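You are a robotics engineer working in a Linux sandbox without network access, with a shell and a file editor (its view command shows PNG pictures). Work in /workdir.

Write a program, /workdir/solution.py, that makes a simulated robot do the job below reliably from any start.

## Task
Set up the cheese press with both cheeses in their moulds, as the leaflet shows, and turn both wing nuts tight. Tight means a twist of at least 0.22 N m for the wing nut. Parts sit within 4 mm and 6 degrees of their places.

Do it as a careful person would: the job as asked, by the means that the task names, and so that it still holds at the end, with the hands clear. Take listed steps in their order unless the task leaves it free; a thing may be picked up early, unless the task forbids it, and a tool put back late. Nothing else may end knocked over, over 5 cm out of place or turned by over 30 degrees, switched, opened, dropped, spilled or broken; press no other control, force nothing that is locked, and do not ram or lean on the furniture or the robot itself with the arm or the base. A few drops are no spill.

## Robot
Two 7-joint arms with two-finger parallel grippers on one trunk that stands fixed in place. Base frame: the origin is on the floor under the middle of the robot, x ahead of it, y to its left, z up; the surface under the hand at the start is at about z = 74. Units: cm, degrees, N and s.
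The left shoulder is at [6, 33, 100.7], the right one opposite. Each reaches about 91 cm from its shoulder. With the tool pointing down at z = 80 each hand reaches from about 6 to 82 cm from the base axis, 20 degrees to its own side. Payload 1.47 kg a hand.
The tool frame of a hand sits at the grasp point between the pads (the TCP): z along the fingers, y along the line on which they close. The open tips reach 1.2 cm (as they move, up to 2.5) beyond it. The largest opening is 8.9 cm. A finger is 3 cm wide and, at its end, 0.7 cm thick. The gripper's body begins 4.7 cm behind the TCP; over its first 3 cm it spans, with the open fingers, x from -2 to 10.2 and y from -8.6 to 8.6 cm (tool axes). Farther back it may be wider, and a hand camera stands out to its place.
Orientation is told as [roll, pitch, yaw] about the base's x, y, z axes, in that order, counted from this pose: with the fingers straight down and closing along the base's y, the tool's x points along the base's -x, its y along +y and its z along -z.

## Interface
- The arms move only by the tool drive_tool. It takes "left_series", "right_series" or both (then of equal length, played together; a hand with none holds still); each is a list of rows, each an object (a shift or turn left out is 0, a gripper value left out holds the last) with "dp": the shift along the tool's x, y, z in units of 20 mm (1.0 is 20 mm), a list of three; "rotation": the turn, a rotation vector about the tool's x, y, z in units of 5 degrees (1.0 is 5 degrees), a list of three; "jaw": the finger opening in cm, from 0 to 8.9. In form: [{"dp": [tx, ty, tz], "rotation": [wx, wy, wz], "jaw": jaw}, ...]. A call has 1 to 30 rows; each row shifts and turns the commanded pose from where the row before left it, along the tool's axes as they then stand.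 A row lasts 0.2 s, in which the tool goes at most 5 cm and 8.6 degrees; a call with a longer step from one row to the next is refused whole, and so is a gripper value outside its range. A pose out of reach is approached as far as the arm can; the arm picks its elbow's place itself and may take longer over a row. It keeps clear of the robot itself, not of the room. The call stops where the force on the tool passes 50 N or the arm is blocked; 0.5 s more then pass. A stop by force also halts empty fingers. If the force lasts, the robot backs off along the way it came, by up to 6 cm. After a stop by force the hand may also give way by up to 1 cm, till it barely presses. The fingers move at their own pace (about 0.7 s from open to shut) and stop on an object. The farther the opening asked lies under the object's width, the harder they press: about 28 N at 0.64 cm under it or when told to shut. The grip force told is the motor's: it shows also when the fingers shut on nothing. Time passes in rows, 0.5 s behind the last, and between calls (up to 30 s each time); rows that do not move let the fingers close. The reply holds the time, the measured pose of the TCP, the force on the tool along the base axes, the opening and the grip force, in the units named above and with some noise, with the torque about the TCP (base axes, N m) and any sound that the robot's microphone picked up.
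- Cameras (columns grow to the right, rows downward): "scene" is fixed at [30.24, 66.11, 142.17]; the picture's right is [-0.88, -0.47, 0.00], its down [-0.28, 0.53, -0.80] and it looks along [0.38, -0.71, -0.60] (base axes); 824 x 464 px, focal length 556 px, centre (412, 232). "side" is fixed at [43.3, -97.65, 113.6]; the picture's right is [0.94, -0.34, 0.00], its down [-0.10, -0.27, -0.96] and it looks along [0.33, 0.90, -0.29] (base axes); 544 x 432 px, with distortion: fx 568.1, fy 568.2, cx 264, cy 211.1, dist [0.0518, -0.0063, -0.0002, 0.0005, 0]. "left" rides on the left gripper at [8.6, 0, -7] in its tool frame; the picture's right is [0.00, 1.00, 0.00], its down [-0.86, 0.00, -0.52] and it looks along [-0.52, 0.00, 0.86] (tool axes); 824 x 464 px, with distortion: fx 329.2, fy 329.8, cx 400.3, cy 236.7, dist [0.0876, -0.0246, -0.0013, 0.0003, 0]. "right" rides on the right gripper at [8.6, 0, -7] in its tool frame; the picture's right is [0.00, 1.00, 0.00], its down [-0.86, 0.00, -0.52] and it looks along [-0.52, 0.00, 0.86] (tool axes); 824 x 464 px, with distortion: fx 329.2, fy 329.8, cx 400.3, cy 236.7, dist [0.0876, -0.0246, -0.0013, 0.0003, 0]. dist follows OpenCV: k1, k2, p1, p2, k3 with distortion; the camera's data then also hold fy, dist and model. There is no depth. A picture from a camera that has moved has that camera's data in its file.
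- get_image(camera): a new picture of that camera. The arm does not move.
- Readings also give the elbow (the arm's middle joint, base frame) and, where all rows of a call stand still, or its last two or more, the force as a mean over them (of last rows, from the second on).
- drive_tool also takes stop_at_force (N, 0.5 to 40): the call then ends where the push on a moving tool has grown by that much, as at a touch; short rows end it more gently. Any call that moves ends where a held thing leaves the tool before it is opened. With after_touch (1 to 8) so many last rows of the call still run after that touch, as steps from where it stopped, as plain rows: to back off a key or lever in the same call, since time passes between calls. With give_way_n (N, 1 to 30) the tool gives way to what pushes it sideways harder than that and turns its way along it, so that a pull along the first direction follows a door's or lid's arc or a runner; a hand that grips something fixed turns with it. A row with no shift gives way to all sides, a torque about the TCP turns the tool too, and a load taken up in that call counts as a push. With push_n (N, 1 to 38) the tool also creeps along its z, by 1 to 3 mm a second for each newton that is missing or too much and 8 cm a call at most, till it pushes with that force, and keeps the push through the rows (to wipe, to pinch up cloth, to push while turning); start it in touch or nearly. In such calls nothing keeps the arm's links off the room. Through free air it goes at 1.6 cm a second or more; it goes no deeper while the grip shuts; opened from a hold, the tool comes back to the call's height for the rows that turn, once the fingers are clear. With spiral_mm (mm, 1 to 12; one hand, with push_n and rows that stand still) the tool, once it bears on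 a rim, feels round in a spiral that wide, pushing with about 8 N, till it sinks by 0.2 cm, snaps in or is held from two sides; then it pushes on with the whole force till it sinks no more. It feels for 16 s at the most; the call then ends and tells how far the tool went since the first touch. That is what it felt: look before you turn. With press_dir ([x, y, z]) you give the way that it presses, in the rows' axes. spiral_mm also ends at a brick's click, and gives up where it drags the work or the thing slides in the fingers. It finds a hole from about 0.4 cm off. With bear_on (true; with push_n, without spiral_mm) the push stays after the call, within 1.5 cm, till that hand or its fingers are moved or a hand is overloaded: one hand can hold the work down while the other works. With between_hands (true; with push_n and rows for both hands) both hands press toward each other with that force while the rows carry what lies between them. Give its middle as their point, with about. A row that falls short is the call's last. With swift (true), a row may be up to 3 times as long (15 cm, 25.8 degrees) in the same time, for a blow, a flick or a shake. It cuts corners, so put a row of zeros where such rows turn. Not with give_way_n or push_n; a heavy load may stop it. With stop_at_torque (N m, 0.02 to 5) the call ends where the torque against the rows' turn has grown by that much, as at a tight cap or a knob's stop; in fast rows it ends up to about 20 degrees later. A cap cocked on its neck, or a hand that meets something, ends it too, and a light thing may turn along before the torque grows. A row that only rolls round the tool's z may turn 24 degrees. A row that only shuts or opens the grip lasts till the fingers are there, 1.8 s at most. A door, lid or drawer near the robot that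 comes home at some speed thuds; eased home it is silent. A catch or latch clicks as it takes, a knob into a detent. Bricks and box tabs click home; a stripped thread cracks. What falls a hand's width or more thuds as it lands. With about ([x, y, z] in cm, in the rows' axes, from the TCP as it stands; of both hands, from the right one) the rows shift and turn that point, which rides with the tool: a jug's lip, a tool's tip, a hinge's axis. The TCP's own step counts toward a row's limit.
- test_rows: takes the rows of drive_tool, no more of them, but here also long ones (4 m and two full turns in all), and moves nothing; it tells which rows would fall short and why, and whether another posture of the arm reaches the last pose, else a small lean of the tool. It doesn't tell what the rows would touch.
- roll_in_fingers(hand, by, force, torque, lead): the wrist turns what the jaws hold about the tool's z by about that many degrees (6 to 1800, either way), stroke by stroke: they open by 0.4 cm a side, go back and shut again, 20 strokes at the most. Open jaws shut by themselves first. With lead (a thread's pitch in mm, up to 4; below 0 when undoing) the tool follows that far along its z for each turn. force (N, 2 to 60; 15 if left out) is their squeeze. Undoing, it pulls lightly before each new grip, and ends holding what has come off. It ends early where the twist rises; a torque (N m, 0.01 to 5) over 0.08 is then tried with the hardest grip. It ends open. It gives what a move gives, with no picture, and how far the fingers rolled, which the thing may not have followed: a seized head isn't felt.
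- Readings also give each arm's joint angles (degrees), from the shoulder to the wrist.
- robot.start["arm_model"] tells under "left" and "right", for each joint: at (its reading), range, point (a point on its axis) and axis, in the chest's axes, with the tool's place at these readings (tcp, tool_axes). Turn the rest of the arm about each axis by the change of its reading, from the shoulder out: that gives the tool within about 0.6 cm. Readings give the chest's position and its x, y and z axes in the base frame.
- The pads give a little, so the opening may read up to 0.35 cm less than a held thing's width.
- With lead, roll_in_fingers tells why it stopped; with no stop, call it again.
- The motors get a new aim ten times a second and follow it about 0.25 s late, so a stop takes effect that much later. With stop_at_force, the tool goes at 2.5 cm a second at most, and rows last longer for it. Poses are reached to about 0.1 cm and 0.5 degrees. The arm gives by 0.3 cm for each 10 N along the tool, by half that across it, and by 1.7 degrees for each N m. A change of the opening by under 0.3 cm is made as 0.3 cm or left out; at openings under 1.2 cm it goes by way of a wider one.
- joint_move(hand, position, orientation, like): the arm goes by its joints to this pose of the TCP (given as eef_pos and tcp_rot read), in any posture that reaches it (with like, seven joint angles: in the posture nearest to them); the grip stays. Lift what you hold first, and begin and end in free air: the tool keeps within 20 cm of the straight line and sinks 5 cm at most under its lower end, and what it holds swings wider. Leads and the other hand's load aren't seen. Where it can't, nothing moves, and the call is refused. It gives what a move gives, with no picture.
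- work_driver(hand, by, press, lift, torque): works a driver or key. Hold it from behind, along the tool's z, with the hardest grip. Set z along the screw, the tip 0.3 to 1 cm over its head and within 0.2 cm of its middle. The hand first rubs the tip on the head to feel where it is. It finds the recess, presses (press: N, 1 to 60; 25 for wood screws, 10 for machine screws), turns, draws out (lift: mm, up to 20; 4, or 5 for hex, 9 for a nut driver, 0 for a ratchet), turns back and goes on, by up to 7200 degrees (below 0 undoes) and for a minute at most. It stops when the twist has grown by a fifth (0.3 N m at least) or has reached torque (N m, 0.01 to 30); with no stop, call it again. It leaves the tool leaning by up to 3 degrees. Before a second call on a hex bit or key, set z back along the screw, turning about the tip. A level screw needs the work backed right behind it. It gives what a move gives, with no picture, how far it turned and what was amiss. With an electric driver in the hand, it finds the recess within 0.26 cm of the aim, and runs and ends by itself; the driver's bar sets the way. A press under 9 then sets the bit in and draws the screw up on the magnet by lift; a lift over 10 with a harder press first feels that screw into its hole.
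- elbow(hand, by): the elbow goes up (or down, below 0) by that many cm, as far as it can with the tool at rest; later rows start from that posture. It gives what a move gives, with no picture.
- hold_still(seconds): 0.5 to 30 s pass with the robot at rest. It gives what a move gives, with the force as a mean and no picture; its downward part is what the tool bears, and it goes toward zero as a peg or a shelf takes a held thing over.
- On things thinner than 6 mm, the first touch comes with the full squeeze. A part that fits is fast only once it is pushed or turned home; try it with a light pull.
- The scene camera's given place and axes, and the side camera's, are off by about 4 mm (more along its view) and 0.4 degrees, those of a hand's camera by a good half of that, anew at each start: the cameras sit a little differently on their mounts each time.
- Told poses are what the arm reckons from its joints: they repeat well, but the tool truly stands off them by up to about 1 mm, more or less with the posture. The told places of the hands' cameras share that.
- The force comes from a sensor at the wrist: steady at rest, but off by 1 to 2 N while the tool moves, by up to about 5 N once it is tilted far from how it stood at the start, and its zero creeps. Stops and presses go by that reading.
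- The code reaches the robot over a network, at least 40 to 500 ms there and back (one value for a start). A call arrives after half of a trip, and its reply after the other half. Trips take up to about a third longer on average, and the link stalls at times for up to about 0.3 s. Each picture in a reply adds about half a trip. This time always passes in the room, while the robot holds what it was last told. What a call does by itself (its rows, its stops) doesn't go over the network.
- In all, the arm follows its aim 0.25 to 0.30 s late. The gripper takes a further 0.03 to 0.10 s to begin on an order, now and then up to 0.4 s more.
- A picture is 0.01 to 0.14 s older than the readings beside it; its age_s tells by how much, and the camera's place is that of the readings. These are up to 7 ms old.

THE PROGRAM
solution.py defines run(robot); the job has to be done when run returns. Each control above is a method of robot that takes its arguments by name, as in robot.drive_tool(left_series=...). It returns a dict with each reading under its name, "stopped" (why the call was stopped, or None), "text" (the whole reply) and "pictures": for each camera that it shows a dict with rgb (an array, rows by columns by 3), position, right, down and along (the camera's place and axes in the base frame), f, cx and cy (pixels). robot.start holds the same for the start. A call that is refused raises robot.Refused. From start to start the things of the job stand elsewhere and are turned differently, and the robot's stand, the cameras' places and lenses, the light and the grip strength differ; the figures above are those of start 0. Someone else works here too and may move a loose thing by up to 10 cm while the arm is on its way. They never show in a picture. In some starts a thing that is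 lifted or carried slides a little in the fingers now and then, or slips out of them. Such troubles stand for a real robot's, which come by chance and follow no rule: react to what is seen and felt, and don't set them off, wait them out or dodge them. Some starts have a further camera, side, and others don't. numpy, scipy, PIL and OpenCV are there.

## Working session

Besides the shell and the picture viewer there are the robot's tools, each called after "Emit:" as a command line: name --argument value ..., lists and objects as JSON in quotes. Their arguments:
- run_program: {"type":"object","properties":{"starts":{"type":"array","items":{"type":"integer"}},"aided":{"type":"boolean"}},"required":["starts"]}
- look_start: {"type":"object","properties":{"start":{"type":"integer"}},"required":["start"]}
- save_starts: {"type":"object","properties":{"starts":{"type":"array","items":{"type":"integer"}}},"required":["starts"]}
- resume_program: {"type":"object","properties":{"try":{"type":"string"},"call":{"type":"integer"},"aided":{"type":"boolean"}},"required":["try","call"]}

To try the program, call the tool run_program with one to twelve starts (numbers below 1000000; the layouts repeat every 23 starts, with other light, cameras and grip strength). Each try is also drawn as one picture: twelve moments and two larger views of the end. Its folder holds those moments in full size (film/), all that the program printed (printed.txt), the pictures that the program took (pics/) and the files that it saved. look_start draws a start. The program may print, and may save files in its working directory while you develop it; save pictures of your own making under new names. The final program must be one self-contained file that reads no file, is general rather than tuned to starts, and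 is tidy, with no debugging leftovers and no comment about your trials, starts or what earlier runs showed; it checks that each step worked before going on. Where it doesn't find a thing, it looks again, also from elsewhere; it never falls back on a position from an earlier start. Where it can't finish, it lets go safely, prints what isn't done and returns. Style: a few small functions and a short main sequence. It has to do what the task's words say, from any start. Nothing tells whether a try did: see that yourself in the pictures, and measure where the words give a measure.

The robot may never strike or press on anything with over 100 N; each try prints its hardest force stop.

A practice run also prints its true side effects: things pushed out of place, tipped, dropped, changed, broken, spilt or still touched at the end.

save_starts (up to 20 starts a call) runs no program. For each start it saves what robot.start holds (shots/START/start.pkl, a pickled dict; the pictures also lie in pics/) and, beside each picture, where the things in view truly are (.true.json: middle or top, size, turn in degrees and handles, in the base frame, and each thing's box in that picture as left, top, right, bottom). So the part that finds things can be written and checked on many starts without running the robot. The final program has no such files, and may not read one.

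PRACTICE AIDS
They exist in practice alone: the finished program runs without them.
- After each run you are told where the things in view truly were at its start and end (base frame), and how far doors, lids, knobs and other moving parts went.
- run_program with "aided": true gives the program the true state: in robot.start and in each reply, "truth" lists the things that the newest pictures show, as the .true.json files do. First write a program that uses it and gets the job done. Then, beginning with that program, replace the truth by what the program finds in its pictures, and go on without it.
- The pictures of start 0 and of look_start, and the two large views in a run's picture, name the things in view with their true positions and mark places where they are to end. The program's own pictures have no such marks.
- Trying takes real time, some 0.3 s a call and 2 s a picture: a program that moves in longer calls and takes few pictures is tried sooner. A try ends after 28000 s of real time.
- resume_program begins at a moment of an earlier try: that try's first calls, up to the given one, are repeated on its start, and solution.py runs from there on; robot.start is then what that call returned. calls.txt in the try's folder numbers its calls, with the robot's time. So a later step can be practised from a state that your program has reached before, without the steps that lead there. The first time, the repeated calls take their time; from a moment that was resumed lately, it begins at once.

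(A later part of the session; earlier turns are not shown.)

View /workdir/tmp/scene1.png

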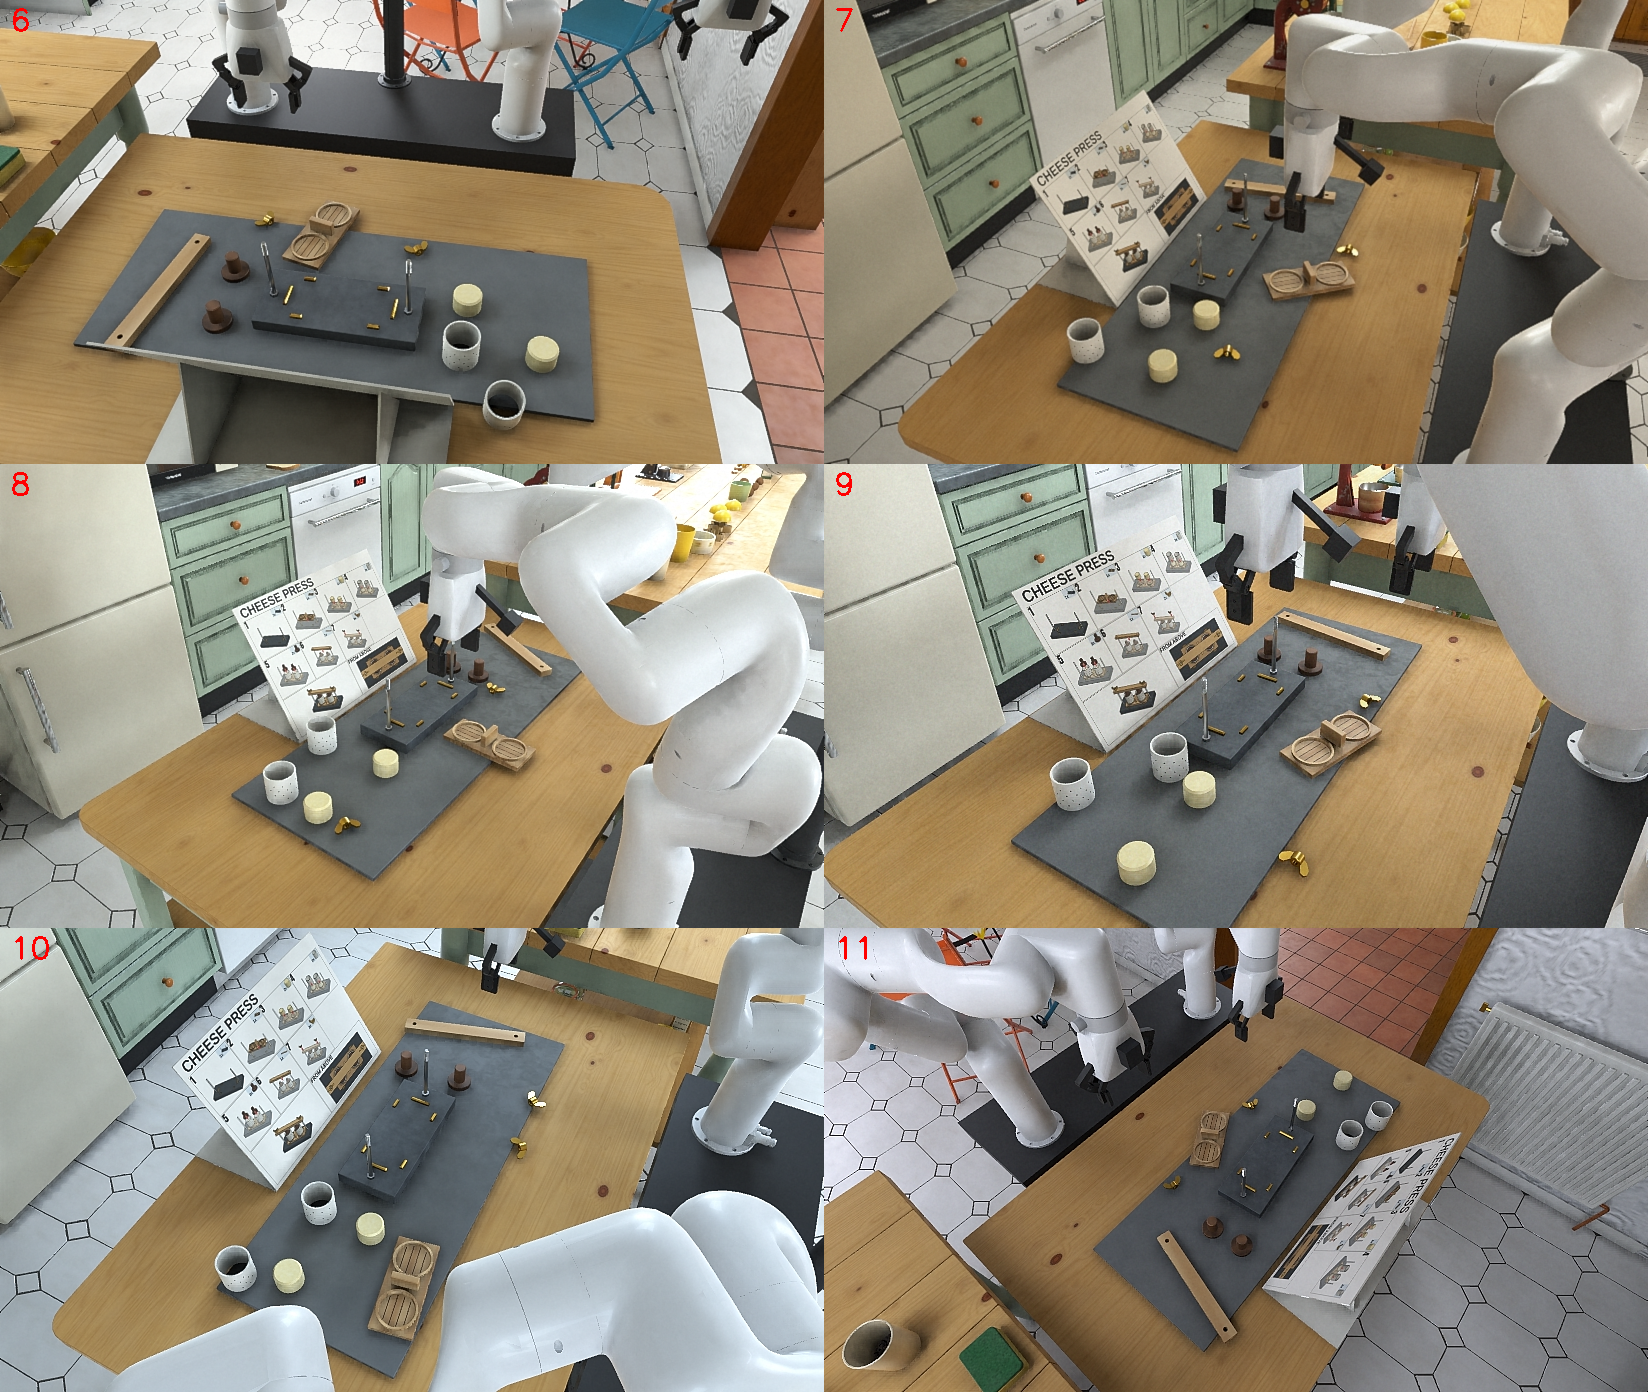

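```bash
cd /workdir; mkdir -p dev; cat > dev/base0.py <<'E'
import numpy as np, cv2, pickle
from scipy.spatial.transform import Rotation as Rot
DOWN=np.diag([-1.,1.,-1.])
def rpy(r,p,y): return Rot.from_euler('xyz',[r,p,y],degrees=True).as_matrix()@DOWN
class Bot:
    def __init__(s,robot):
        s.r=robot; s.last=robot.start
    def pose(s,h):
        return np.array(s.last[h+'_eef_pos'],float), rpy(*s.last[h+'_tcp_rot'])
    def rows(s,h,p,R,step=4.5,astep=8.0,jaw=None):
        p0,R0=s.pose(h)
        if R is None: R=R0
        rv=Rot.from_matrix(R0.T@R).as_rotvec()
        n=max(1,int(np.ceil(max(np.linalg.norm(p-p0)/step,np.degrees(np.linalg.norm(rv))/astep))))
        out=[]
        for i in range(n):
            Ri=R0@Rot.from_rotvec(rv*i/n).as_matrix()
            row={'dp':list(map(float,Ri.T@(p-p0)/n/2)),'rotation':list(map(float,np.degrees(rv)/n/5))}
            if jaw is not None: row['jaw']=jaw
            out.append(row)
        return out
    def move(s,h,p,R=None,step=4.5,astep=8.0,jaw=None,**kw):
        rows=s.rows(h,np.array(p,float),R,step,astep,jaw)
        for i in range(0,len(rows),30):
            s.last=s.r.drive_tool(**{h+'_series':rows[i:i+30]},**kw)
            if s.last['stopped']: print('STOP',s.last['stopped']); break
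        return s.last
    def jaw(s,h,j):
        s.last=s.r.drive_tool(**{h+'_series':[{'jaw':j}]}); return s.last
    def pic(s,cam):
        r=s.r.get_image(camera=cam); return r['pictures'][cam]
E
cat dev/base0.py > solution.py; cat >> solution.py <<'E'
def run(robot):
    b=Bot(robot)
    print(robot.start.get('truth'))
    r=b.move('right',[66,-11,103],rpy(0,-20,0)); print(r['text'], r.keys(), r['pictures'].keys())
    r=robot.get_image(camera='right'); print(r.keys(), r['text'])
    r=b.move('right',[75,-5,100],rpy(0,-30,0)); print(r['text']); b.pic('right')
    r=b.move('right',[75,-17,100],rpy(0,-30,0)); print(r['text']); b.pic('right')
    r=b.move('right',[76,-17,92],rpy(0,-30,0)); print(r['text']); b.pic('right')
    r=b.move('right',[70,-11,100],rpy(0,0,0)); print(r['text']); b.pic('right')
    r=b.move('right',[52,-24.6,84],rpy(0,0,0)); print(r['text']); b.pic('right')
    r=b.move('right',[50,-4,86],rpy(0,0,0)); print(r['text']); b.pic('right')
    r=b.move('right',[50,-25,100],rpy(0,0,0)); print(r['text'])
    r=b.move('left',[70,12,88],rpy(0,0,0)); print(r['text']); b.pic('left')
E
```

```text
(no output)
```

Emit:
run_program --starts '[0]' --aided true

```text
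start 0: the program ran to its end; ended at 22 s after 17 calls; force stops 0; side effects: none; picture: runs/003_start0/film.png
truly, at the start (base frame, cm): press bed middle [67.9, -11.1, 82.4], turned 87.0 degrees; drain board middle [50.1, -3.7, 76.8], turned -9.0 degrees; cheese mould middle [73.0, 11.3, 77.7], turned 93.0 degrees; small round cheese middle [64.0, 11.5, 76.7], turned -90.0 degrees; follower middle [74.5, -29.5, 77.3], turned -90.0 degrees; cheese mould middle [81.7, 26.1, 77.7], turned -3.0 degrees; small round cheese middle [63.1, 28.0, 76.7], turned -120.0 degrees; follower middle [63.8, -30.8, 77.3], turned -68.0 degrees; press bar middle [77.5, -41.0, 75.7], turned -17.0 degrees; wing nut middle [46.5, 6.9, 74.9], turned -31.0 degrees; wing nut middle [53.2, -24.6, 75.8], turned 83.0 degrees; cheese press parts board middle [65.5, -9.5, 74.4], turned -90.0 degrees
truly, at the end (base frame, cm): press bed middle [67.9, -11.1, 82.4], turned 87.0 degrees; drain board middle [50.1, -3.7, 76.8], turned -9.0 degrees; cheese mould middle [73.0, 11.3, 77.7], turned 93.0 degrees; small round cheese middle [64.0, 11.5, 76.7], turned -90.0 degrees; follower middle [74.5, -29.5, 77.3], turned -90.0 degrees; cheese mould middle [81.7, 26.1, 77.7], turned -3.0 degrees; small round cheese middle [63.1, 28.0, 76.7], turned -120.0 degrees; follower middle [63.8, -30.8, 77.3], turned -68.0 degrees; press bar middle [77.5, -41.0, 75.7], turned -17.0 degrees; wing nut middle [46.5, 6.9, 74.9], turned -31.0 degrees; wing nut middle [53.2, -24.6, 75.8], turned 83.0 degrees; cheese press parts board middle [65.5, -9.5, 74.4], turned -90.0 degrees; cheese press leaflet middle [93.0, -9.8, 87.3], turned -89.0 degrees
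oint angles: [22.5, 10.5, -12.3, 126.8, 3.3, 43.7, -171.9]
right_elbow: [15.98, -30.09, 128.6]
right joints allow a turn about the tool's z of: [360.0, 0.0]
chest position: [0.01, -0.01, 100.69]
chest axes: [[1.0, 0.0, 0.0], [0.0, 1.0, 0.0], [0.0, 0.0, 1.0]]
time: 15.9
left_eef_pos: [45.54, 8.16, 103.55]
left_tcp_rot: [0.0, 0.0, 0.0]
left_contact_force: [0.0, -0.2, 0.1]
left_ft_torque: [0.03, -0.01, -0.02]
left_finger_gap: 8.89
left_grasp_force: 0.1
left_joint angles: [28.9, -2.4, 3.2, 108.3, 0.1, 74.1, -148.0]
left_elbow: [9.39, 30.8, 130.2]
right_eef_pos: [49.94, -4.22, 85.96]
right_tcp_rot: [-0.1, 0.0, 0.0]
right_contact_force: [0.3, 0.1, -0.2]
right_ft_torque: [-0.01, 0.05, -0.01]
right_finger_gap: 8.89
right_grasp_force: 0.0
right_joint angles: [38.6, 17.7, -5.7, 113.0, 2.2, 49.5, -148.3]
right_elbow: [17.21, -24.71, 126.99]
right joints allow a turn about the tool's z of: [250.0, -30.0]
chest position: [0.01, -0.01, 100.69]
chest axes: [[1.0, 0.0, 0.0], [0.0, 1.0, 0.0], [0.0, 0.0, 1.0]]
time: 19.1
left_eef_pos: [45.54, 8.17, 103.54]
left_tcp_rot: [0.0, 0.0, 0.0]
left_contact_force: [0.2, -0.4, 0.0]
left_ft_torque: [0.06, 0.03, -0.01]
left_finger_gap: 8.89
left_grasp_force: 0.0
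left_joint angles: [28.9, -2.4, 3.2, 108.3, 0.1, 74.0, -148.0]
left_elbow: [9.39, 30.8, 130.2]
right_eef_pos: [50.02, -24.88, 99.9]
right_tcp_rot: [0.2, -0.2, 0.1]
right_contact_force: [0.0, 0.1, 0.3]
right_ft_torque: [-0.02, -0.02, 0.0]
right_finger_gap: 8.89
right_grasp_force: 0.0
right_joint angles: [25.4, -5.6, -14.4, 117.7, -1.4, 67.5, -168.5]
right_elbow: [8.5, -33.24, 130.39]
right joints allow a turn about the tool's z of: [340.0, 0.0]
chest position: [0.01, -0.01, 100.69]
chest axes: [[1.0, 0.0, 0.0], [0.0, 1.0, 0.0], [0.0, 0.0, 1.0]]
time: 22.0
left_eef_pos: [69.99, 12.02, 88.13]
left_tcp_rot: [0.0, 0.0, 0.0]
left_contact_force: [-0.4, 0.3, 0.6]
left_ft_torque: [-0.04, -0.07, 0.01]
left_finger_gap: 8.89
left_grasp_force: 0.1
left_joint angles: [18.1, 46.6, 0.1, 63.1, -0.1, 70.3, -161.8]
left_elbow: [29.7, 25.32, 117.01]
right_eef_pos: [49.98, -24.85, 99.89]
right_tcp_rot: [0.2, -0.2, 0.1]
right_contact_force: [0.1, -0.3, 0.7]
right_ft_torque: [0.05, 0.02, 0.0]
right_finger_gap: 8.89
right_grasp_force: 0.0
right_joint angles: [25.4, -5.7, -14.4, 117.8, -1.4, 67.5, -168.5]
right_elbow: [8.48, -33.29, 130.4]
left joints allow a turn about the tool's z of: [20.0, -360.0]
chest position: [0.01, -0.01, 100.69]
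chest axes: [[1.0, 0.0, 0.0], [0.0, 1.0, 0.0], [0.0, 0.0, 1.0]]
```

```bash
cd /workdir; ls runs/003_start0 runs/003_start0/*/; cat runs/003_start0/calls.txt; head -c 5000 runs/003_start0/printed.txt; grep -E "right_eef|right_tcp|right_joint|allow" runs/003_start0/printed.txt
```

```text
runs/003_start0:
calls.txt
film
film.png
pics
printed.txt
solution.py

runs/003_start0/film/:
00_0s.png
01_0s.png
02_6s.png
03_6s.png
04_6s.png
05_13s.png
06_13s.png
07_19s.png
08_19s.png
09_19s.png
10_22s.png
11_22s.png

runs/003_start0/pics/:
000_left.json
000_left.png
000_right.json
000_right.png
000_scene.json
000_scene.png
000_side.json
000_side.png
002_right.json
002_right.png
004_right.json
004_right.png
007_right.json
007_right.png
009_right.json
009_right.png
011_right.json
011_right.png
014_right.json
014_right.png
016_right.json
016_right.png
020_left.json
020_left.png
1 2.1 s drive_tool
2 2.3 s get_image
3 4.6 s drive_tool
4 4.8 s get_image
5 6.3 s drive_tool
6 6.5 s get_image
7 7.8 s drive_tool
8 8.0 s get_image
9 9.7 s drive_tool
10 9.9 s get_image
11 13.0 s drive_tool
12 13.3 s get_image
13 15.9 s drive_tool
14 16.1 s get_image
15 19.1 s drive_tool
16 22.0 s drive_tool
17 22.2 s get_image
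[{'name': 'press bed', 'centre': [67.9, -11.1, 82.4], 'size': [27.4, 12.0, 15.1], 'yaw': 87.0, 'tilt': 0, 'foot_top_z': [74.9, 90.0]}, {'name': 'drain board', 'centre': [50.1, -3.7, 76.8], 'size': [17.6, 7.6, 3.8], 'yaw': -9.0, 'tilt': 0, 'foot_top_z': [74.9, 78.7]}, {'name': 'cheese mould', 'centre': [73.0, 11.3, 77.7], 'size': [5.8, 5.8, 5.6], 'yaw': 93.0, 'tilt': 0, 'foot_top_z': [74.9, 80.5]}, {'name': 'small round cheese', 'centre': [64.0, 11.5, 76.7], 'size': [4.9, 4.9, 3.6], 'yaw': -90.0, 'tilt': 0, 'foot_top_z': [74.9, 78.5]}, {'name': 'follower', 'centre': [74.5, -29.5, 77.3], 'size': [5.0, 5.0, 4.8], 'yaw': -90.0, 'tilt': 0, 'foot_top_z': [74.9, 79.7]}, {'name': 'cheese mould', 'centre': [81.7, 26.1, 77.7], 'size': [5.8, 5.8, 5.6], 'yaw': -3.0, 'tilt': 0, 'foot_top_z': [74.9, 80.5]}, {'name': 'small round cheese', 'centre': [63.1, 28.0, 76.7], 'size': [4.9, 4.9, 3.6], 'yaw': -120.0, 'tilt': 0, 'foot_top_z': [74.9, 78.5]}, {'name': 'follower', 'centre': [63.8, -30.8, 77.3], 'size': [5.0, 5.0, 4.8], 'yaw': -68.0, 'tilt': 0, 'foot_top_z': [74.9, 79.7]}, {'name': 'press bar', 'centre': [77.5, -41.0, 75.7], 'size': [27.2, 3.2, 1.6], 'yaw': -17.0, 'tilt': 0, 'foot_top_z': [74.9, 76.5]}, {'name': 'wing nut', 'centre': [46.5, 6.9, 74.9], 'size': [4.6, 1.8, 2.4], 'yaw': -31.0, 'tilt': 90, 'foot_top_z': [73.3, 76.4]}, {'name': 'wing nut', 'centre': [53.2, -24.6, 75.8], 'size': [4.6, 1.8, 2.4], 'yaw': 83.0, 'tilt': 90, 'foot_top_z': [74.9, 76.7]}, {'name': 'cheese press parts board', 'centre': [65.5, -9.5, 74.4], 'size': [84.0, 34.0, 0.9], 'yaw': -90.0, 'tilt': 0, 'foot_top_z': [74.0, 74.9]}]
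time: 2.1
left_eef_pos: [45.53, 8.16, 103.55]
left_tcp_rot: [0.0, 0.0, 0.0]
left_contact_force: [0.2, -0.2, 0.1]
left_ft_torque: [0.03, 0.02, 0.0]
left_finger_gap: 8.89
left_grasp_force: 0.0
left_joint angles: [28.9, -2.4, 3.2, 108.3, 0.1, 74.0, -148.0]
left_elbow: [9.39, 30.8, 130.2]
right_eef_pos: [65.98, -10.97, 102.96]
right_tcp_rot: [-0.2, -19.9, 0.0]
right_contact_force: [-0.1, -0.3, 0.8]
right_ft_torque: [0.04, 0.02, 0.02]
right_finger_gap: 8.89
right_grasp_force: 0.1
right_joint angles: [68.6, 28.8, -58.9, 89.5, 22.2, 56.4, -172.1]
right_elbow: [16.2, -19.34, 125.11]
right joints allow a turn about the tool's z of: [360.0, -10.0]
chest position: [0.01, -0.01, 100.69]
chest axes: [[1.0, 0.0001, 0.0], [-0.0001, 1.0, 0.0], [0.0, 0.0, 1.0]] dict_keys(['stopped', 'text', 'time', 'left_eef_pos', 'left_tcp_rot', 'left_contact_force', 'left_ft_torque', 'left_finger_gap', 'left_grasp_force', 'left_joint angles', 'left_elbow', 'right_eef_pos', 'right_tcp_rot', 'right_contact_force', 'right_ft_torque', 'right_finger_gap', 'right_grasp_force', 'right_joint angles', 'right_elbow', "right joints allow a turn about the tool's z of", 'chest position', 'chest axes', 'truth', 'pictures']) dict_keys([])
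dict_keys(['stopped', 'text', 'taken', 'truth', 'pictures']) taken
time: 4.6
left_eef_pos: [45.53, 8.16, 103.55]
left_tcp_rot: [0.0, 0.0, 0.0]
left_contact_force: [0.0, -0.5, 0.2]
left_ft_torque: [0.08, -0.01, 0.0]
left_finger_gap: 8.89
left_grasp_force: 0.0
left_joint angles: [28.9, -2.4, 3.2, 108.3, 0.1, 74.1, -148.0]
left_elbow: [9.39, 30.8, 130.2]
right_eef_pos: [75.01, -5.04, 100.18]
right_tcp_rot: [0.5, -30.1, -0.4]
right_contact_force: [-0.1, -0.7, 1.0]
right_ft_torque: [0.07, 0.07, 0.06]
right_finger_gap: 8.89
right_grasp_force: 0.1
right_joint angles: [55.8, 45.4, -49.2, 71.3, 28.2, 47.8, -168.7]
right_elbow: [22.41, -16.0, 118.8]
right joints allow a turn about the tool's z of: [360.0, -20.0]
chest position: [0.01, -0.01, 100.69]
chest axes: [[1.0, 0.0, 0.0], [0.0, 1.0, 0.0], [0.0, 0.0, 1.0]]
time: 6.3
left_eef_pos: [45.53, 8.13, 103.54]
left_tcp_rot: [0.0, 0.0, 0.0]
left_contact_force: [0.2, 0.1, 0.3]
left_ft_torque: [-0.02, 0.04, -0.01]
left_finger_gap: 8.89
left_grasp_force: 0.1
left_joint angles: [28.9, -2.4, 3.2, 108.3, 0.1, 74.0, -148.0]
left_elbow: [9.39, 30.8, 130.2]
right_eef_pos: [75.08, -17.14, 100.04]
right_tcp_rot: [-0.4, -30.0, 0.1]
right_contact_force: [0.5, -1.2, 0.7]
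right_ft_torque: [0.12, 0.12, 0.08]
right_finger_gap: 8.89
right_grasp_force: 0.0
right_joint angles: [40.0, 30.2, -32.3, 86.9, 12.4, 37.9, -172.3]
right_elbow: [22.0, -23.21, 123.81]
right joints allow a turn about the tool's z of: [360.0, -10.0]
chest position: [0.01, -0.02, 100.69]
chest axes: [[1.0, -0.0001, 0.0], [0.0001, 1.0, 0.0001], [0.0, -0.0001, 1.0]]
time: 7.8
left_eef_pos: [45.54, 8.16, 103.54]
left_tcp_rot: [0.0, 0.0, 0.0]
left_contact_force: [-0.1, -0.4, 0.2]
left_ft_torque: [0.05, -0.02, -0.01]
left_finger_gap: 8.89
left_grasp_force: 0.0
left_joint angles: [28.9, -2.4, 3.2, 108.3, 0.1, 74.0, -148.0]
left_elbow: [9.39, 30.8, 130.2]
right_eef_pos: [75.94, -16.84, 91.95]
right_tcp_rot: [0.2, -29.9, 0.4]
right_contact_force: [0.3, -0.4, 0.5]
right_ft_torque: [0.03, 0.09, 0.04]
right_finger_gap: 8.89
right_grasp_force: 0.1
right_joint angles: [27.5, 34.2, -16.3, 90.7, 3.0, 27.1, -166.4]
right_elbow: [25.0, -24.79, 122.1]
right jointright_eef_pos: [65.98, -10.97, 102.96]
right_tcp_rot: [-0.2, -19.9, 0.0]
right_joint angles: [68.6, 28.8, -58.9, 89.5, 22.2, 56.4, -172.1]
right joints allow a turn about the tool's z of: [360.0, -10.0]
chest axes: [[1.0, 0.0001, 0.0], [-0.0001, 1.0, 0.0], [0.0, 0.0, 1.0]] dict_keys(['stopped', 'text', 'time', 'left_eef_pos', 'left_tcp_rot', 'left_contact_force', 'left_ft_torque', 'left_finger_gap', 'left_grasp_force', 'left_joint angles', 'left_elbow', 'right_eef_pos', 'right_tcp_rot', 'right_contact_force', 'right_ft_torque', 'right_finger_gap', 'right_grasp_force', 'right_joint angles', 'right_elbow', "right joints allow a turn about the tool's z of", 'chest position', 'chest axes', 'truth', 'pictures']) dict_keys([])
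right_eef_pos: [75.01, -5.04, 100.18]
right_tcp_rot: [0.5, -30.1, -0.4]
right_joint angles: [55.8, 45.4, -49.2, 71.3, 28.2, 47.8, -168.7]
right joints allow a turn about the tool's z of: [360.0, -20.0]
right_eef_pos: [75.08, -17.14, 100.04]
right_tcp_rot: [-0.4, -30.0, 0.1]
right_joint angles: [40.0, 30.2, -32.3, 86.9, 12.4, 37.9, -172.3]
right joints allow a turn about the tool's z of: [360.0, -10.0]
right_eef_pos: [75.94, -16.84, 91.95]
right_tcp_rot: [0.2, -29.9, 0.4]
right_joint angles: [27.5, 34.2, -16.3, 90.7, 3.0, 27.1, -166.4]
right joints allow a turn about the tool's z of: [360.0, -40.0]
right_eef_pos: [70.01, -11.0, 100.16]
right_tcp_rot: [0.0, -0.7, -0.2]
right_joint angles: [22.5, 51.4, -10.0, 35.4, 7.6, 93.0, -163.1]
right joints allow a turn about the tool's z of: [340.0, -10.0]
right_eef_pos: [51.9, -24.52, 84.01]
right_tcp_rot: [0.0, 0.7, -0.1]
right_joint angles: [22.5, 10.5, -12.3, 126.8, 3.3, 43.7, -171.9]
right joints allow a turn about the tool's z of: [360.0, 0.0]
right_eef_pos: [49.94, -4.22, 85.96]
right_tcp_rot: [-0.1, 0.0, 0.0]
right_joint angles: [38.6, 17.7, -5.7, 113.0, 2.2, 49.5, -148.3]
right joints allow a turn about the tool's z of: [250.0, -30.0]
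right_eef_pos: [50.02, -24.88, 99.9]
right_tcp_rot: [0.2, -0.2, 0.1]
right_joint angles: [25.4, -5.6, -14.4, 117.7, -1.4, 67.5, -168.5]
right joints allow a turn about the tool's z of: [340.0, 0.0]
right_eef_pos: [49.98, -24.85, 99.89]
right_tcp_rot: [0.2, -0.2, 0.1]
right_joint angles: [25.4, -5.7, -14.4, 117.8, -1.4, 67.5, -168.5]
left joints allow a turn about the tool's z of: [20.0, -360.0]
```

```bash
cd /workdir; cat > tmp/m.py <<'E'
#!/usr/bin/env python3
# m.py out cols scale [rot] files...
import sys,cv2,numpy as np
out=sys.argv[1]; cols=int(sys.argv[2]); sc=float(sys.argv[3]); fs=sys.argv[4:]
rot=False
if fs[0]=='rot': rot=True; fs=fs[1:]
ims=[]
for f in fs:
    crop=None
    if ':' in f:
        f,c=f.split(':'); crop=list(map(int,c.split(',')))
    im=cv2.imread(f)
    if crop: im=im[crop[1]:crop[3],crop[0]:crop[2]]
    if rot: im=im[::-1,::-1]
    im=cv2.resize(im,None,fx=sc,fy=sc,interpolation=cv2.INTER_CUBIC if sc>1 else cv2.INTER_AREA)
    cv2.putText(im,f.split('/')[-1][:-4],(4,16),0,0.5,(0,0,255),1); ims.append(im)
h=max(i.shape[0] for i in ims); w=max(i.shape[1] for i in ims)
ims=[cv2.copyMakeBorder(i,0,h-i.shape[0],0,w-i.shape[1],0) for i in ims]
while len(ims)%cols: ims.append(ims[0]*0)
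cv2.imwrite(out,np.vstack([np.hstack(ims[k:k+cols]) for k in range(0,len(ims),cols)]))
E
P=runs/003_start0/pics; python3 tmp/m.py tmp/a.png 2 1 rot $P/002_right.png $P/004_right.png $P/007_right.png $P/009_right.png $P/011_right.png $P/014_right.png $P/016_right.png $P/020_left.png
```

```text
(no output)
```

View /workdir/tmp/a.png

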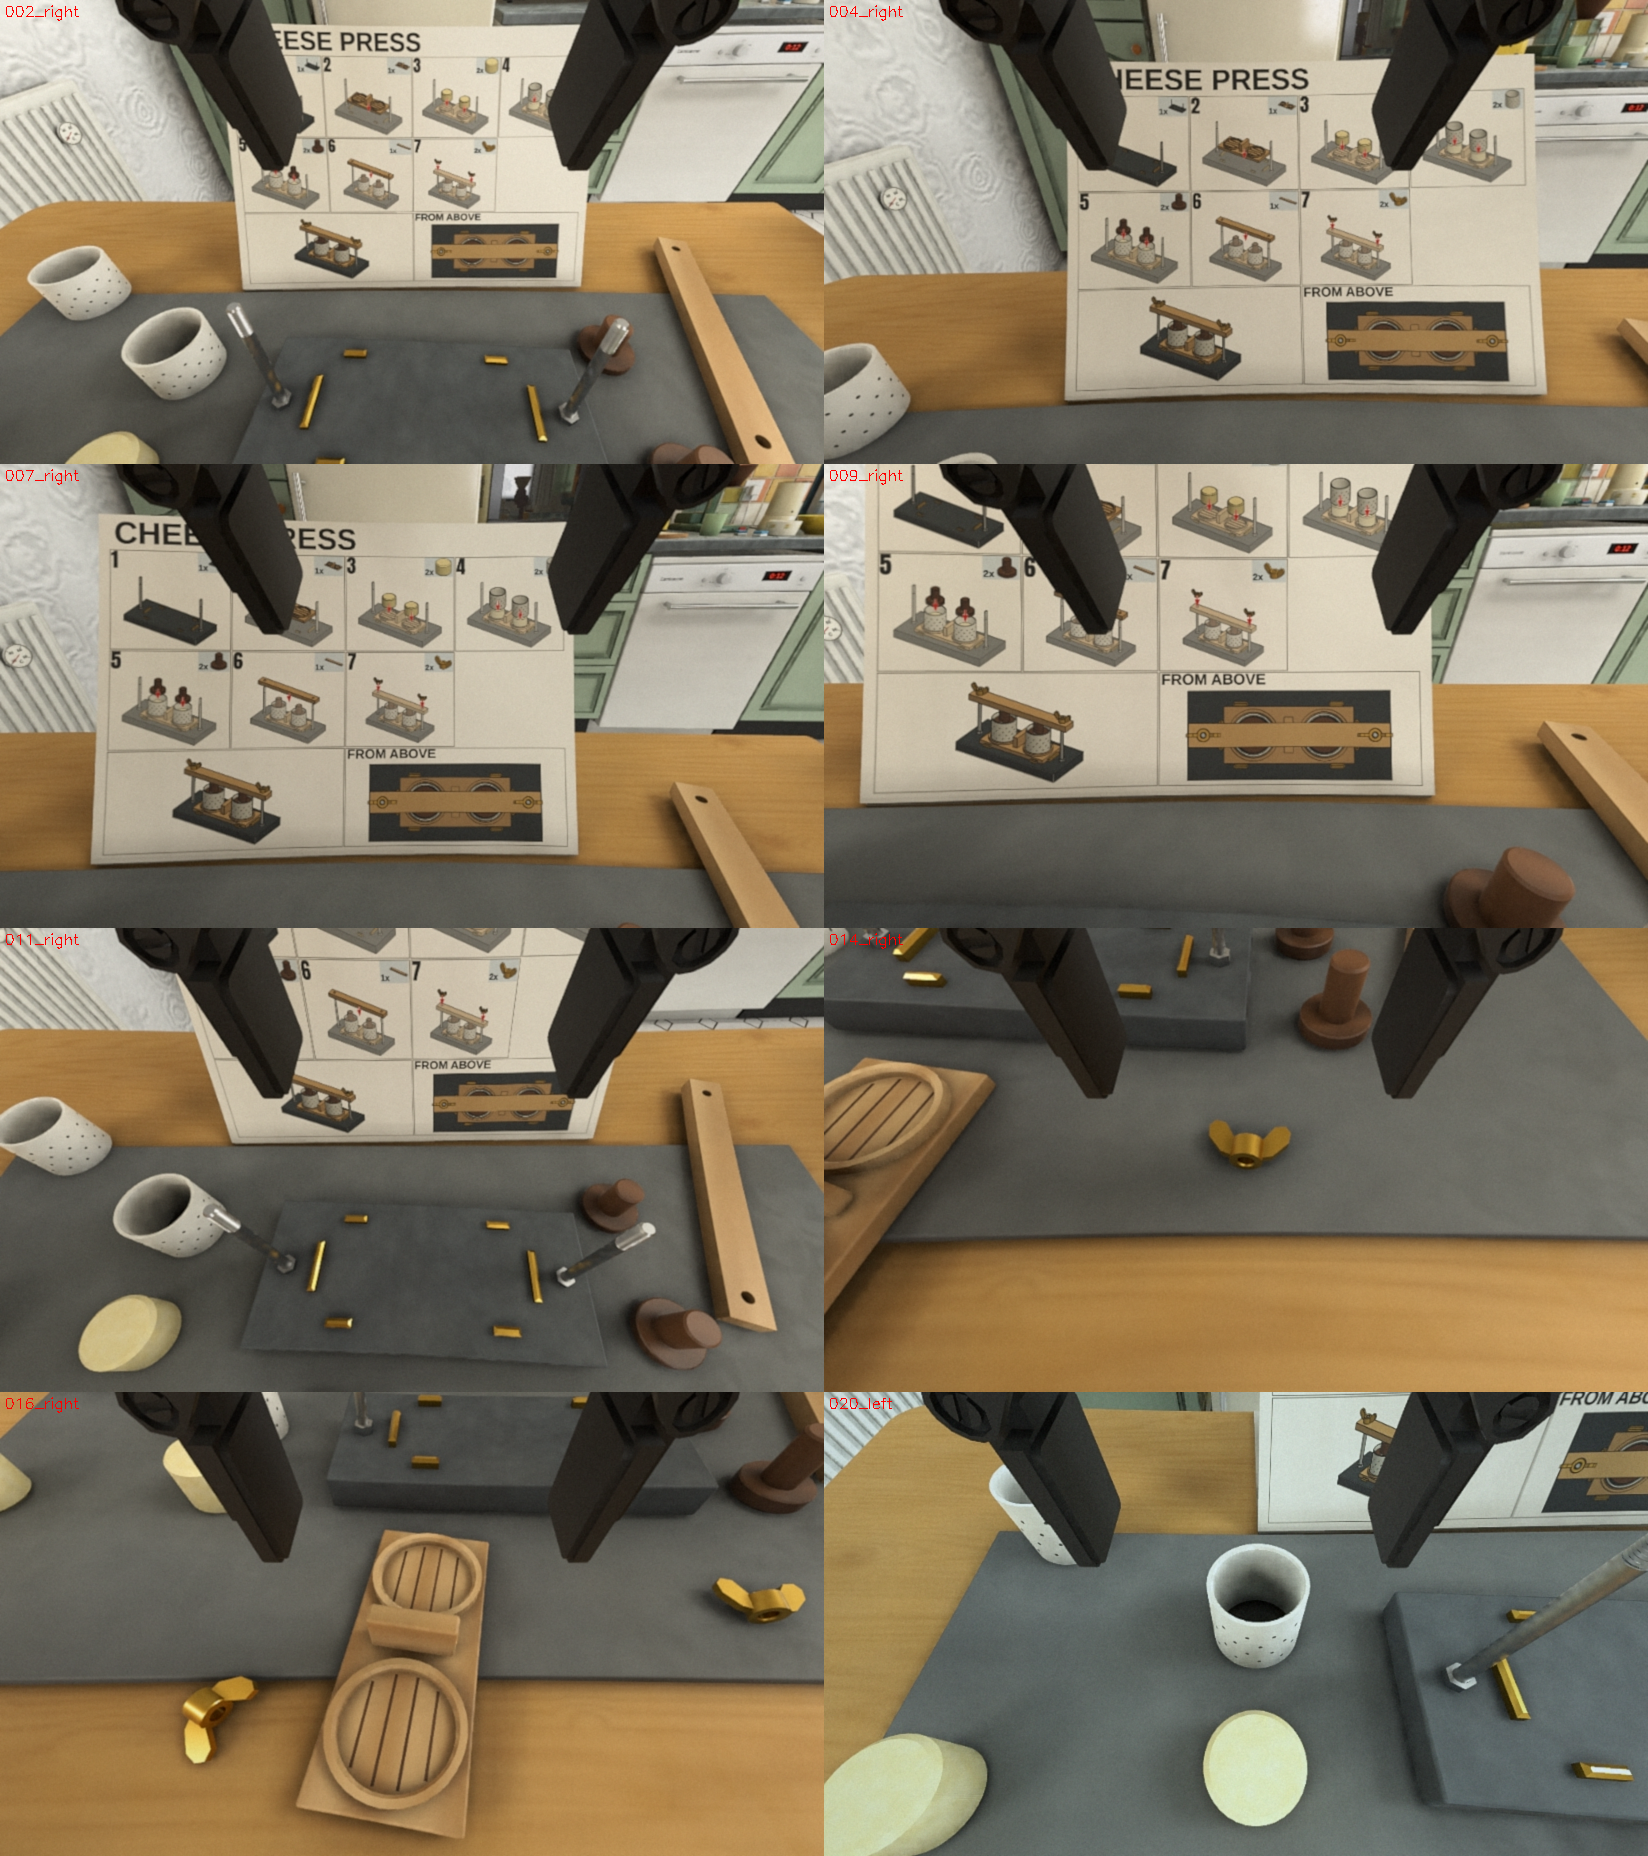

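```bash
cd /workdir; P=runs/003_start0/pics; python3 tmp/m.py tmp/a.png 1 2.6 rot $P/009_right.png:200,120,800,464; python3 tmp/m.py tmp/b.png 3 4 rot $P/014_right.png:330,200,470,300 $P/016_right.png:0,200,140,300  $P/016_right.png:540,85,680,185 $P/011_right.png:150,100,290,200 $P/011_right.png:510,100,650,200 $P/002_right.png:170,80,310,180
```

```text
(no output)
```

View /workdir/tmp/a.png

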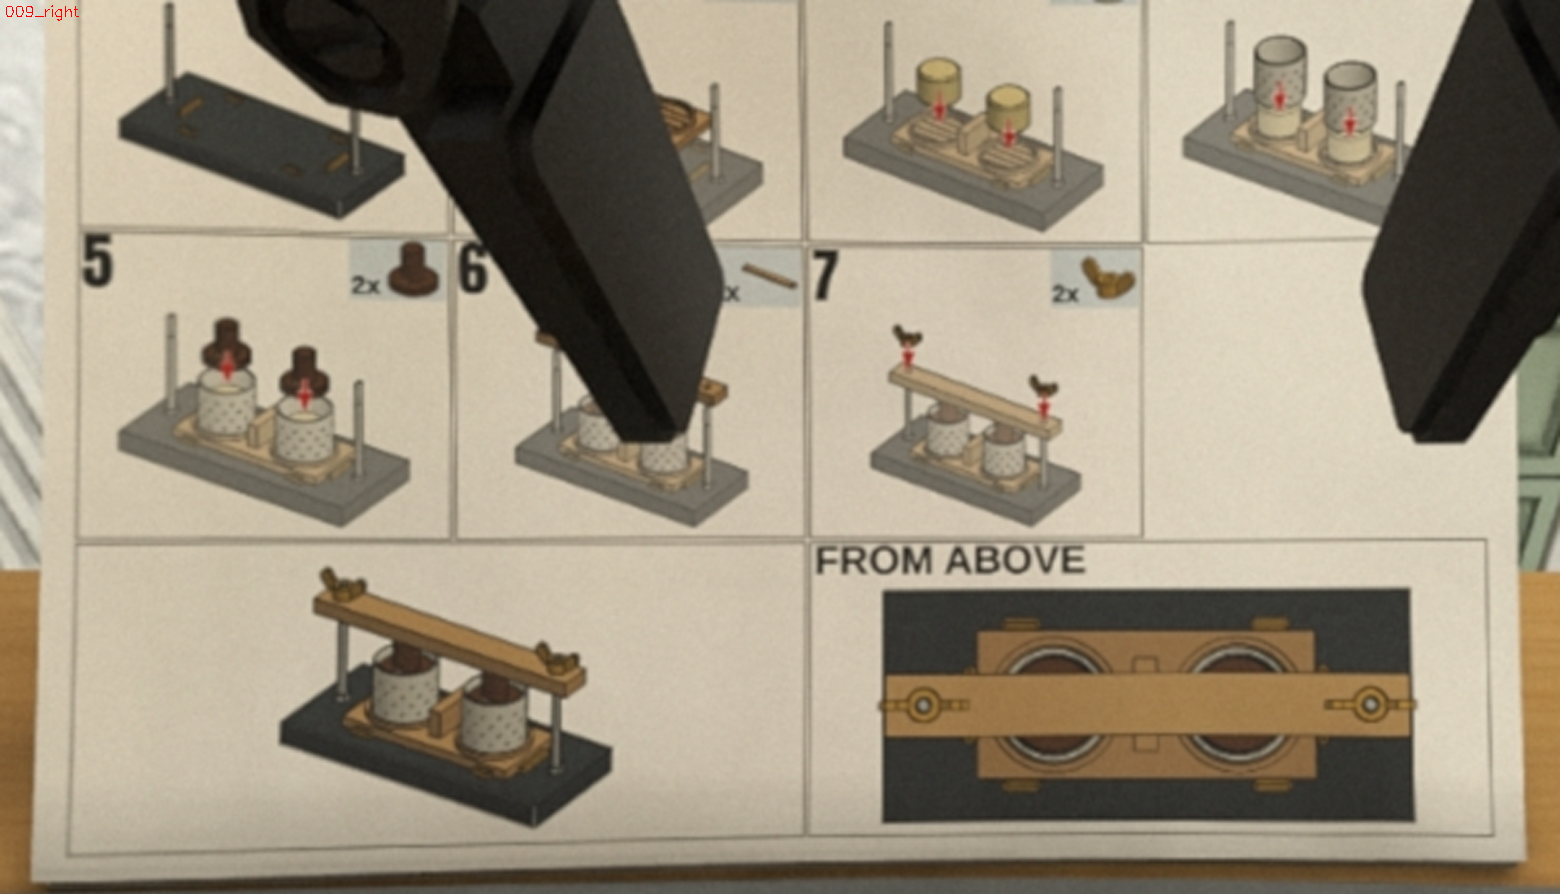

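View /workdir/tmp/b.png

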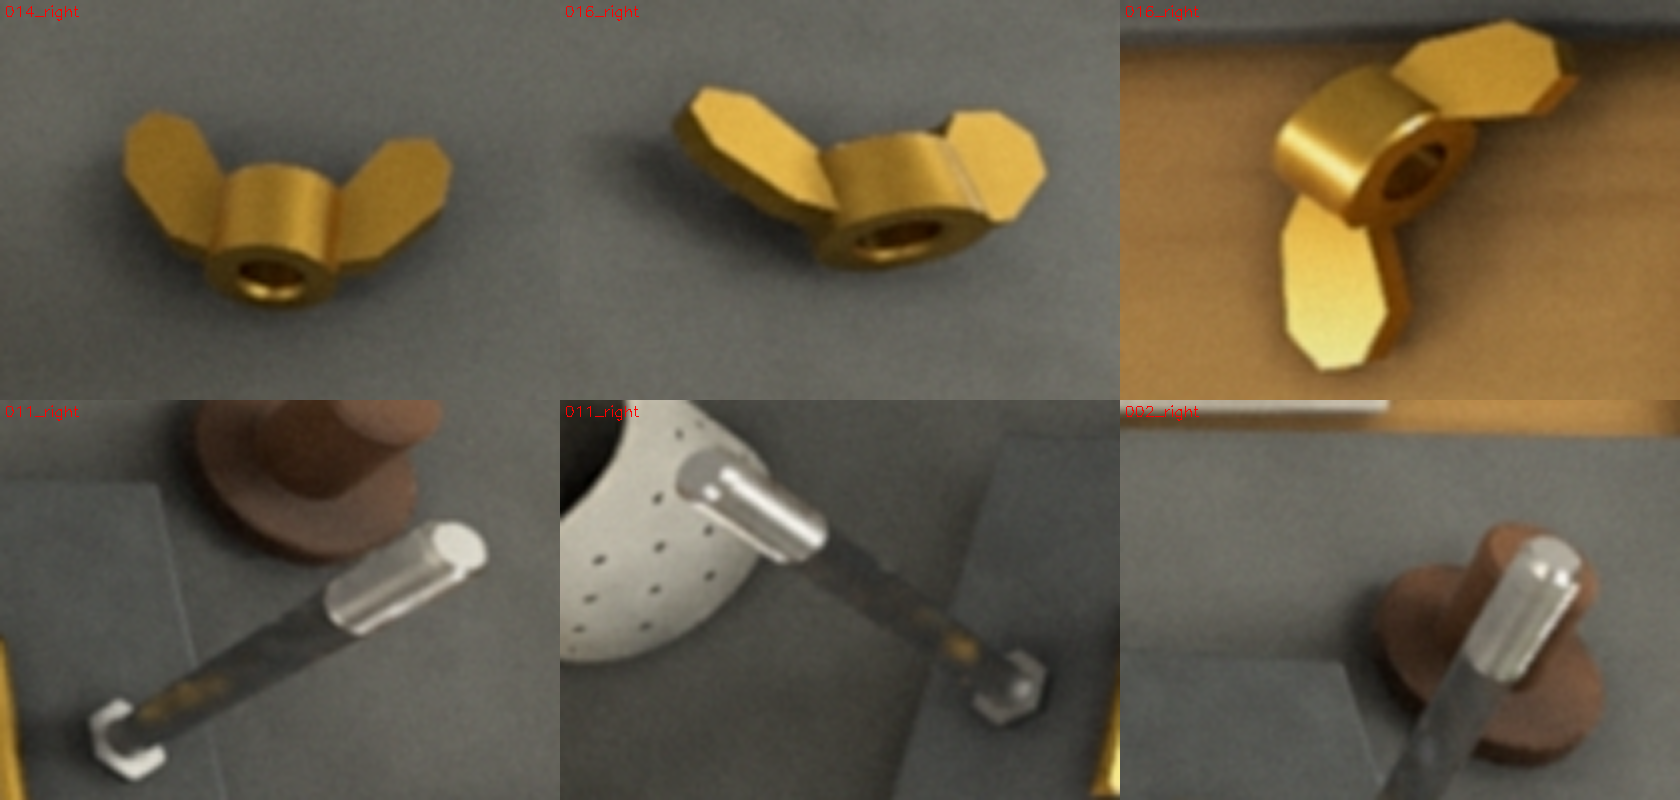

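```bash
cd /workdir; cat dev/base0.py > solution.py; cat >> solution.py <<'E'
def T(az,t,spin=0):
    # tool leaning so that fingers point towards azimuth az by t degrees, camera on the far side
    return Rot.from_euler('z',az,degrees=True).as_matrix()@Rot.from_euler('y',-t,degrees=True).as_matrix()@Rot.from_euler('z',180+spin,degrees=True).as_matrix()@DOWN
def run(robot):
    b=Bot(robot); log=[]
    def show(tag,h='right'):
        r=b.last; print(tag,r['time'],r[h+'_eef_pos'],r[h+'_tcp_rot'],r[h+'_joint angles'],r[h+'_finger_gap'],r['stopped'])
    def still(h,n=1):
        b.last=robot.drive_tool(**{h+'_series':[{'dp':[0,0,0]}]*n})
    def shot(h,tag,cam=None):
        still(h); p=b.pic(cam or h); log.append((tag,cam or h,p,{k:v for k,v in b.last.items() if k not in('pictures',)})); show(tag,h)
    b.move('left',[40,45,105],None)
    b.move('right',[50,-20,100],rpy(0,0,-90)); show('a')
    for i in range(3): still('right'); show('still')
    b.move('right',[50,-20,100],rpy(0,0,-170)); show('b')
    b.last=robot.hold_still(seconds=1); show('hold')
    for i in range(2): still('right'); show('still')
    def view(h,c,R,d,tag):
        a=R@np.array([-0.518,0,0.855]); cam=np.array(c)-a*d
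        p=cam-R@np.array([8.6,0,-7])
        b.move(h,p,R); shot(h,tag)
    view('right',[69,-11,77],T(20,30),30,'bed')
    view('right',[69,-11,77],T(60,30),30,'bed')
    view('right',[69,-11,77],T(-20,30),30,'bed')
    view('right',[66,-11,77],T(20,10),30,'bed')
    view('right',[69,-11,80],T(20,55),33,'bed')
    view('right',[69,-11,77],T(20,20,60),30,'bed')
    view('right',[69,-11,77],T(20,20,-60),30,'bed')
    view('right',[66,-30,75],T(0,30),22,'fol')
    view('right',[66,-30,75],T(-10,60),28,'fol')
    view('right',[74,-40,75],T(60,30),25,'bar')
    view('right',[53.2,-24.6,75],T(0,30),22,'nut')
    view('right',[53.2,-24.6,75],T(0,30),15,'nut')
    view('right',[53.2,-24.6,75],T(0,0),15,'nut')
    view('right',[53.2,-24.6,75],T(0,55),16,'nut')
    view('right',[50,-3.7,76],T(60,30),22,'drain')
    view('right',[50,-3.7,76],T(60,0),22,'drain')
    view('right',[50,-3.7,76],T(0,0),22,'drain')
    view('right',[50,-3.7,76],T(0,55),24,'drain')
    b.move('right',[40,-10,100],T(0,0))
    b.move('left',[36,22,98],rpy(0,0,0)); 
    b.move('left',[36,22,100],rpy(0,0,90));
    for j in (8.9,6,4.6,1.8,0):
        b.jaw('right',j); shot('right','fing%g'%j)
    b.move('left',[40,12,100],T(-90,0,180)@np.eye(3)); 
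    b.move('left',[40,12,100],T(-90,40,180)); shot('left','grip')
    b.jaw('right',8.9); shot('left','grip'); shot('left','grip','side'); shot('left','grip','scene')
    b.move('right',[40,-10,100],T(45,0)); shot('left','grip')
    b.move('right',[40,-10,100],T(90,0)); shot('left','grip');shot('left','grip','side'); shot('left','grip','scene')
    b.jaw('right',4.6); shot('left','grip')
    b.jaw('right',1.8); shot('left','grip')
    b.move('right',[40,-30,100],T(0,0));
    b.move('left',[45,20,100],T(0,30));
    view('left',[68,12,77],T(-20,30),24,'mould')
    view('left',[68,12,77],T(20,30),24,'mould')
    view('left',[68,12,77],T(-20,60),28,'mould')
    view('left',[66,12,77],T(-20,5),26,'mould')
    view('left',[63,28,77],T(0,30),18,'cheese')
    view('left',[63,28,77],T(0,-5),18,'cheese')
    view('left',[46.5,6.9,75],T(0,30),16,'nut2')
    view('left',[46.5,6.9,75],T(0,0),16,'nut2')
    pickle.dump(log,open('log.pkl','wb'))
E
```

```text
(no output)
```

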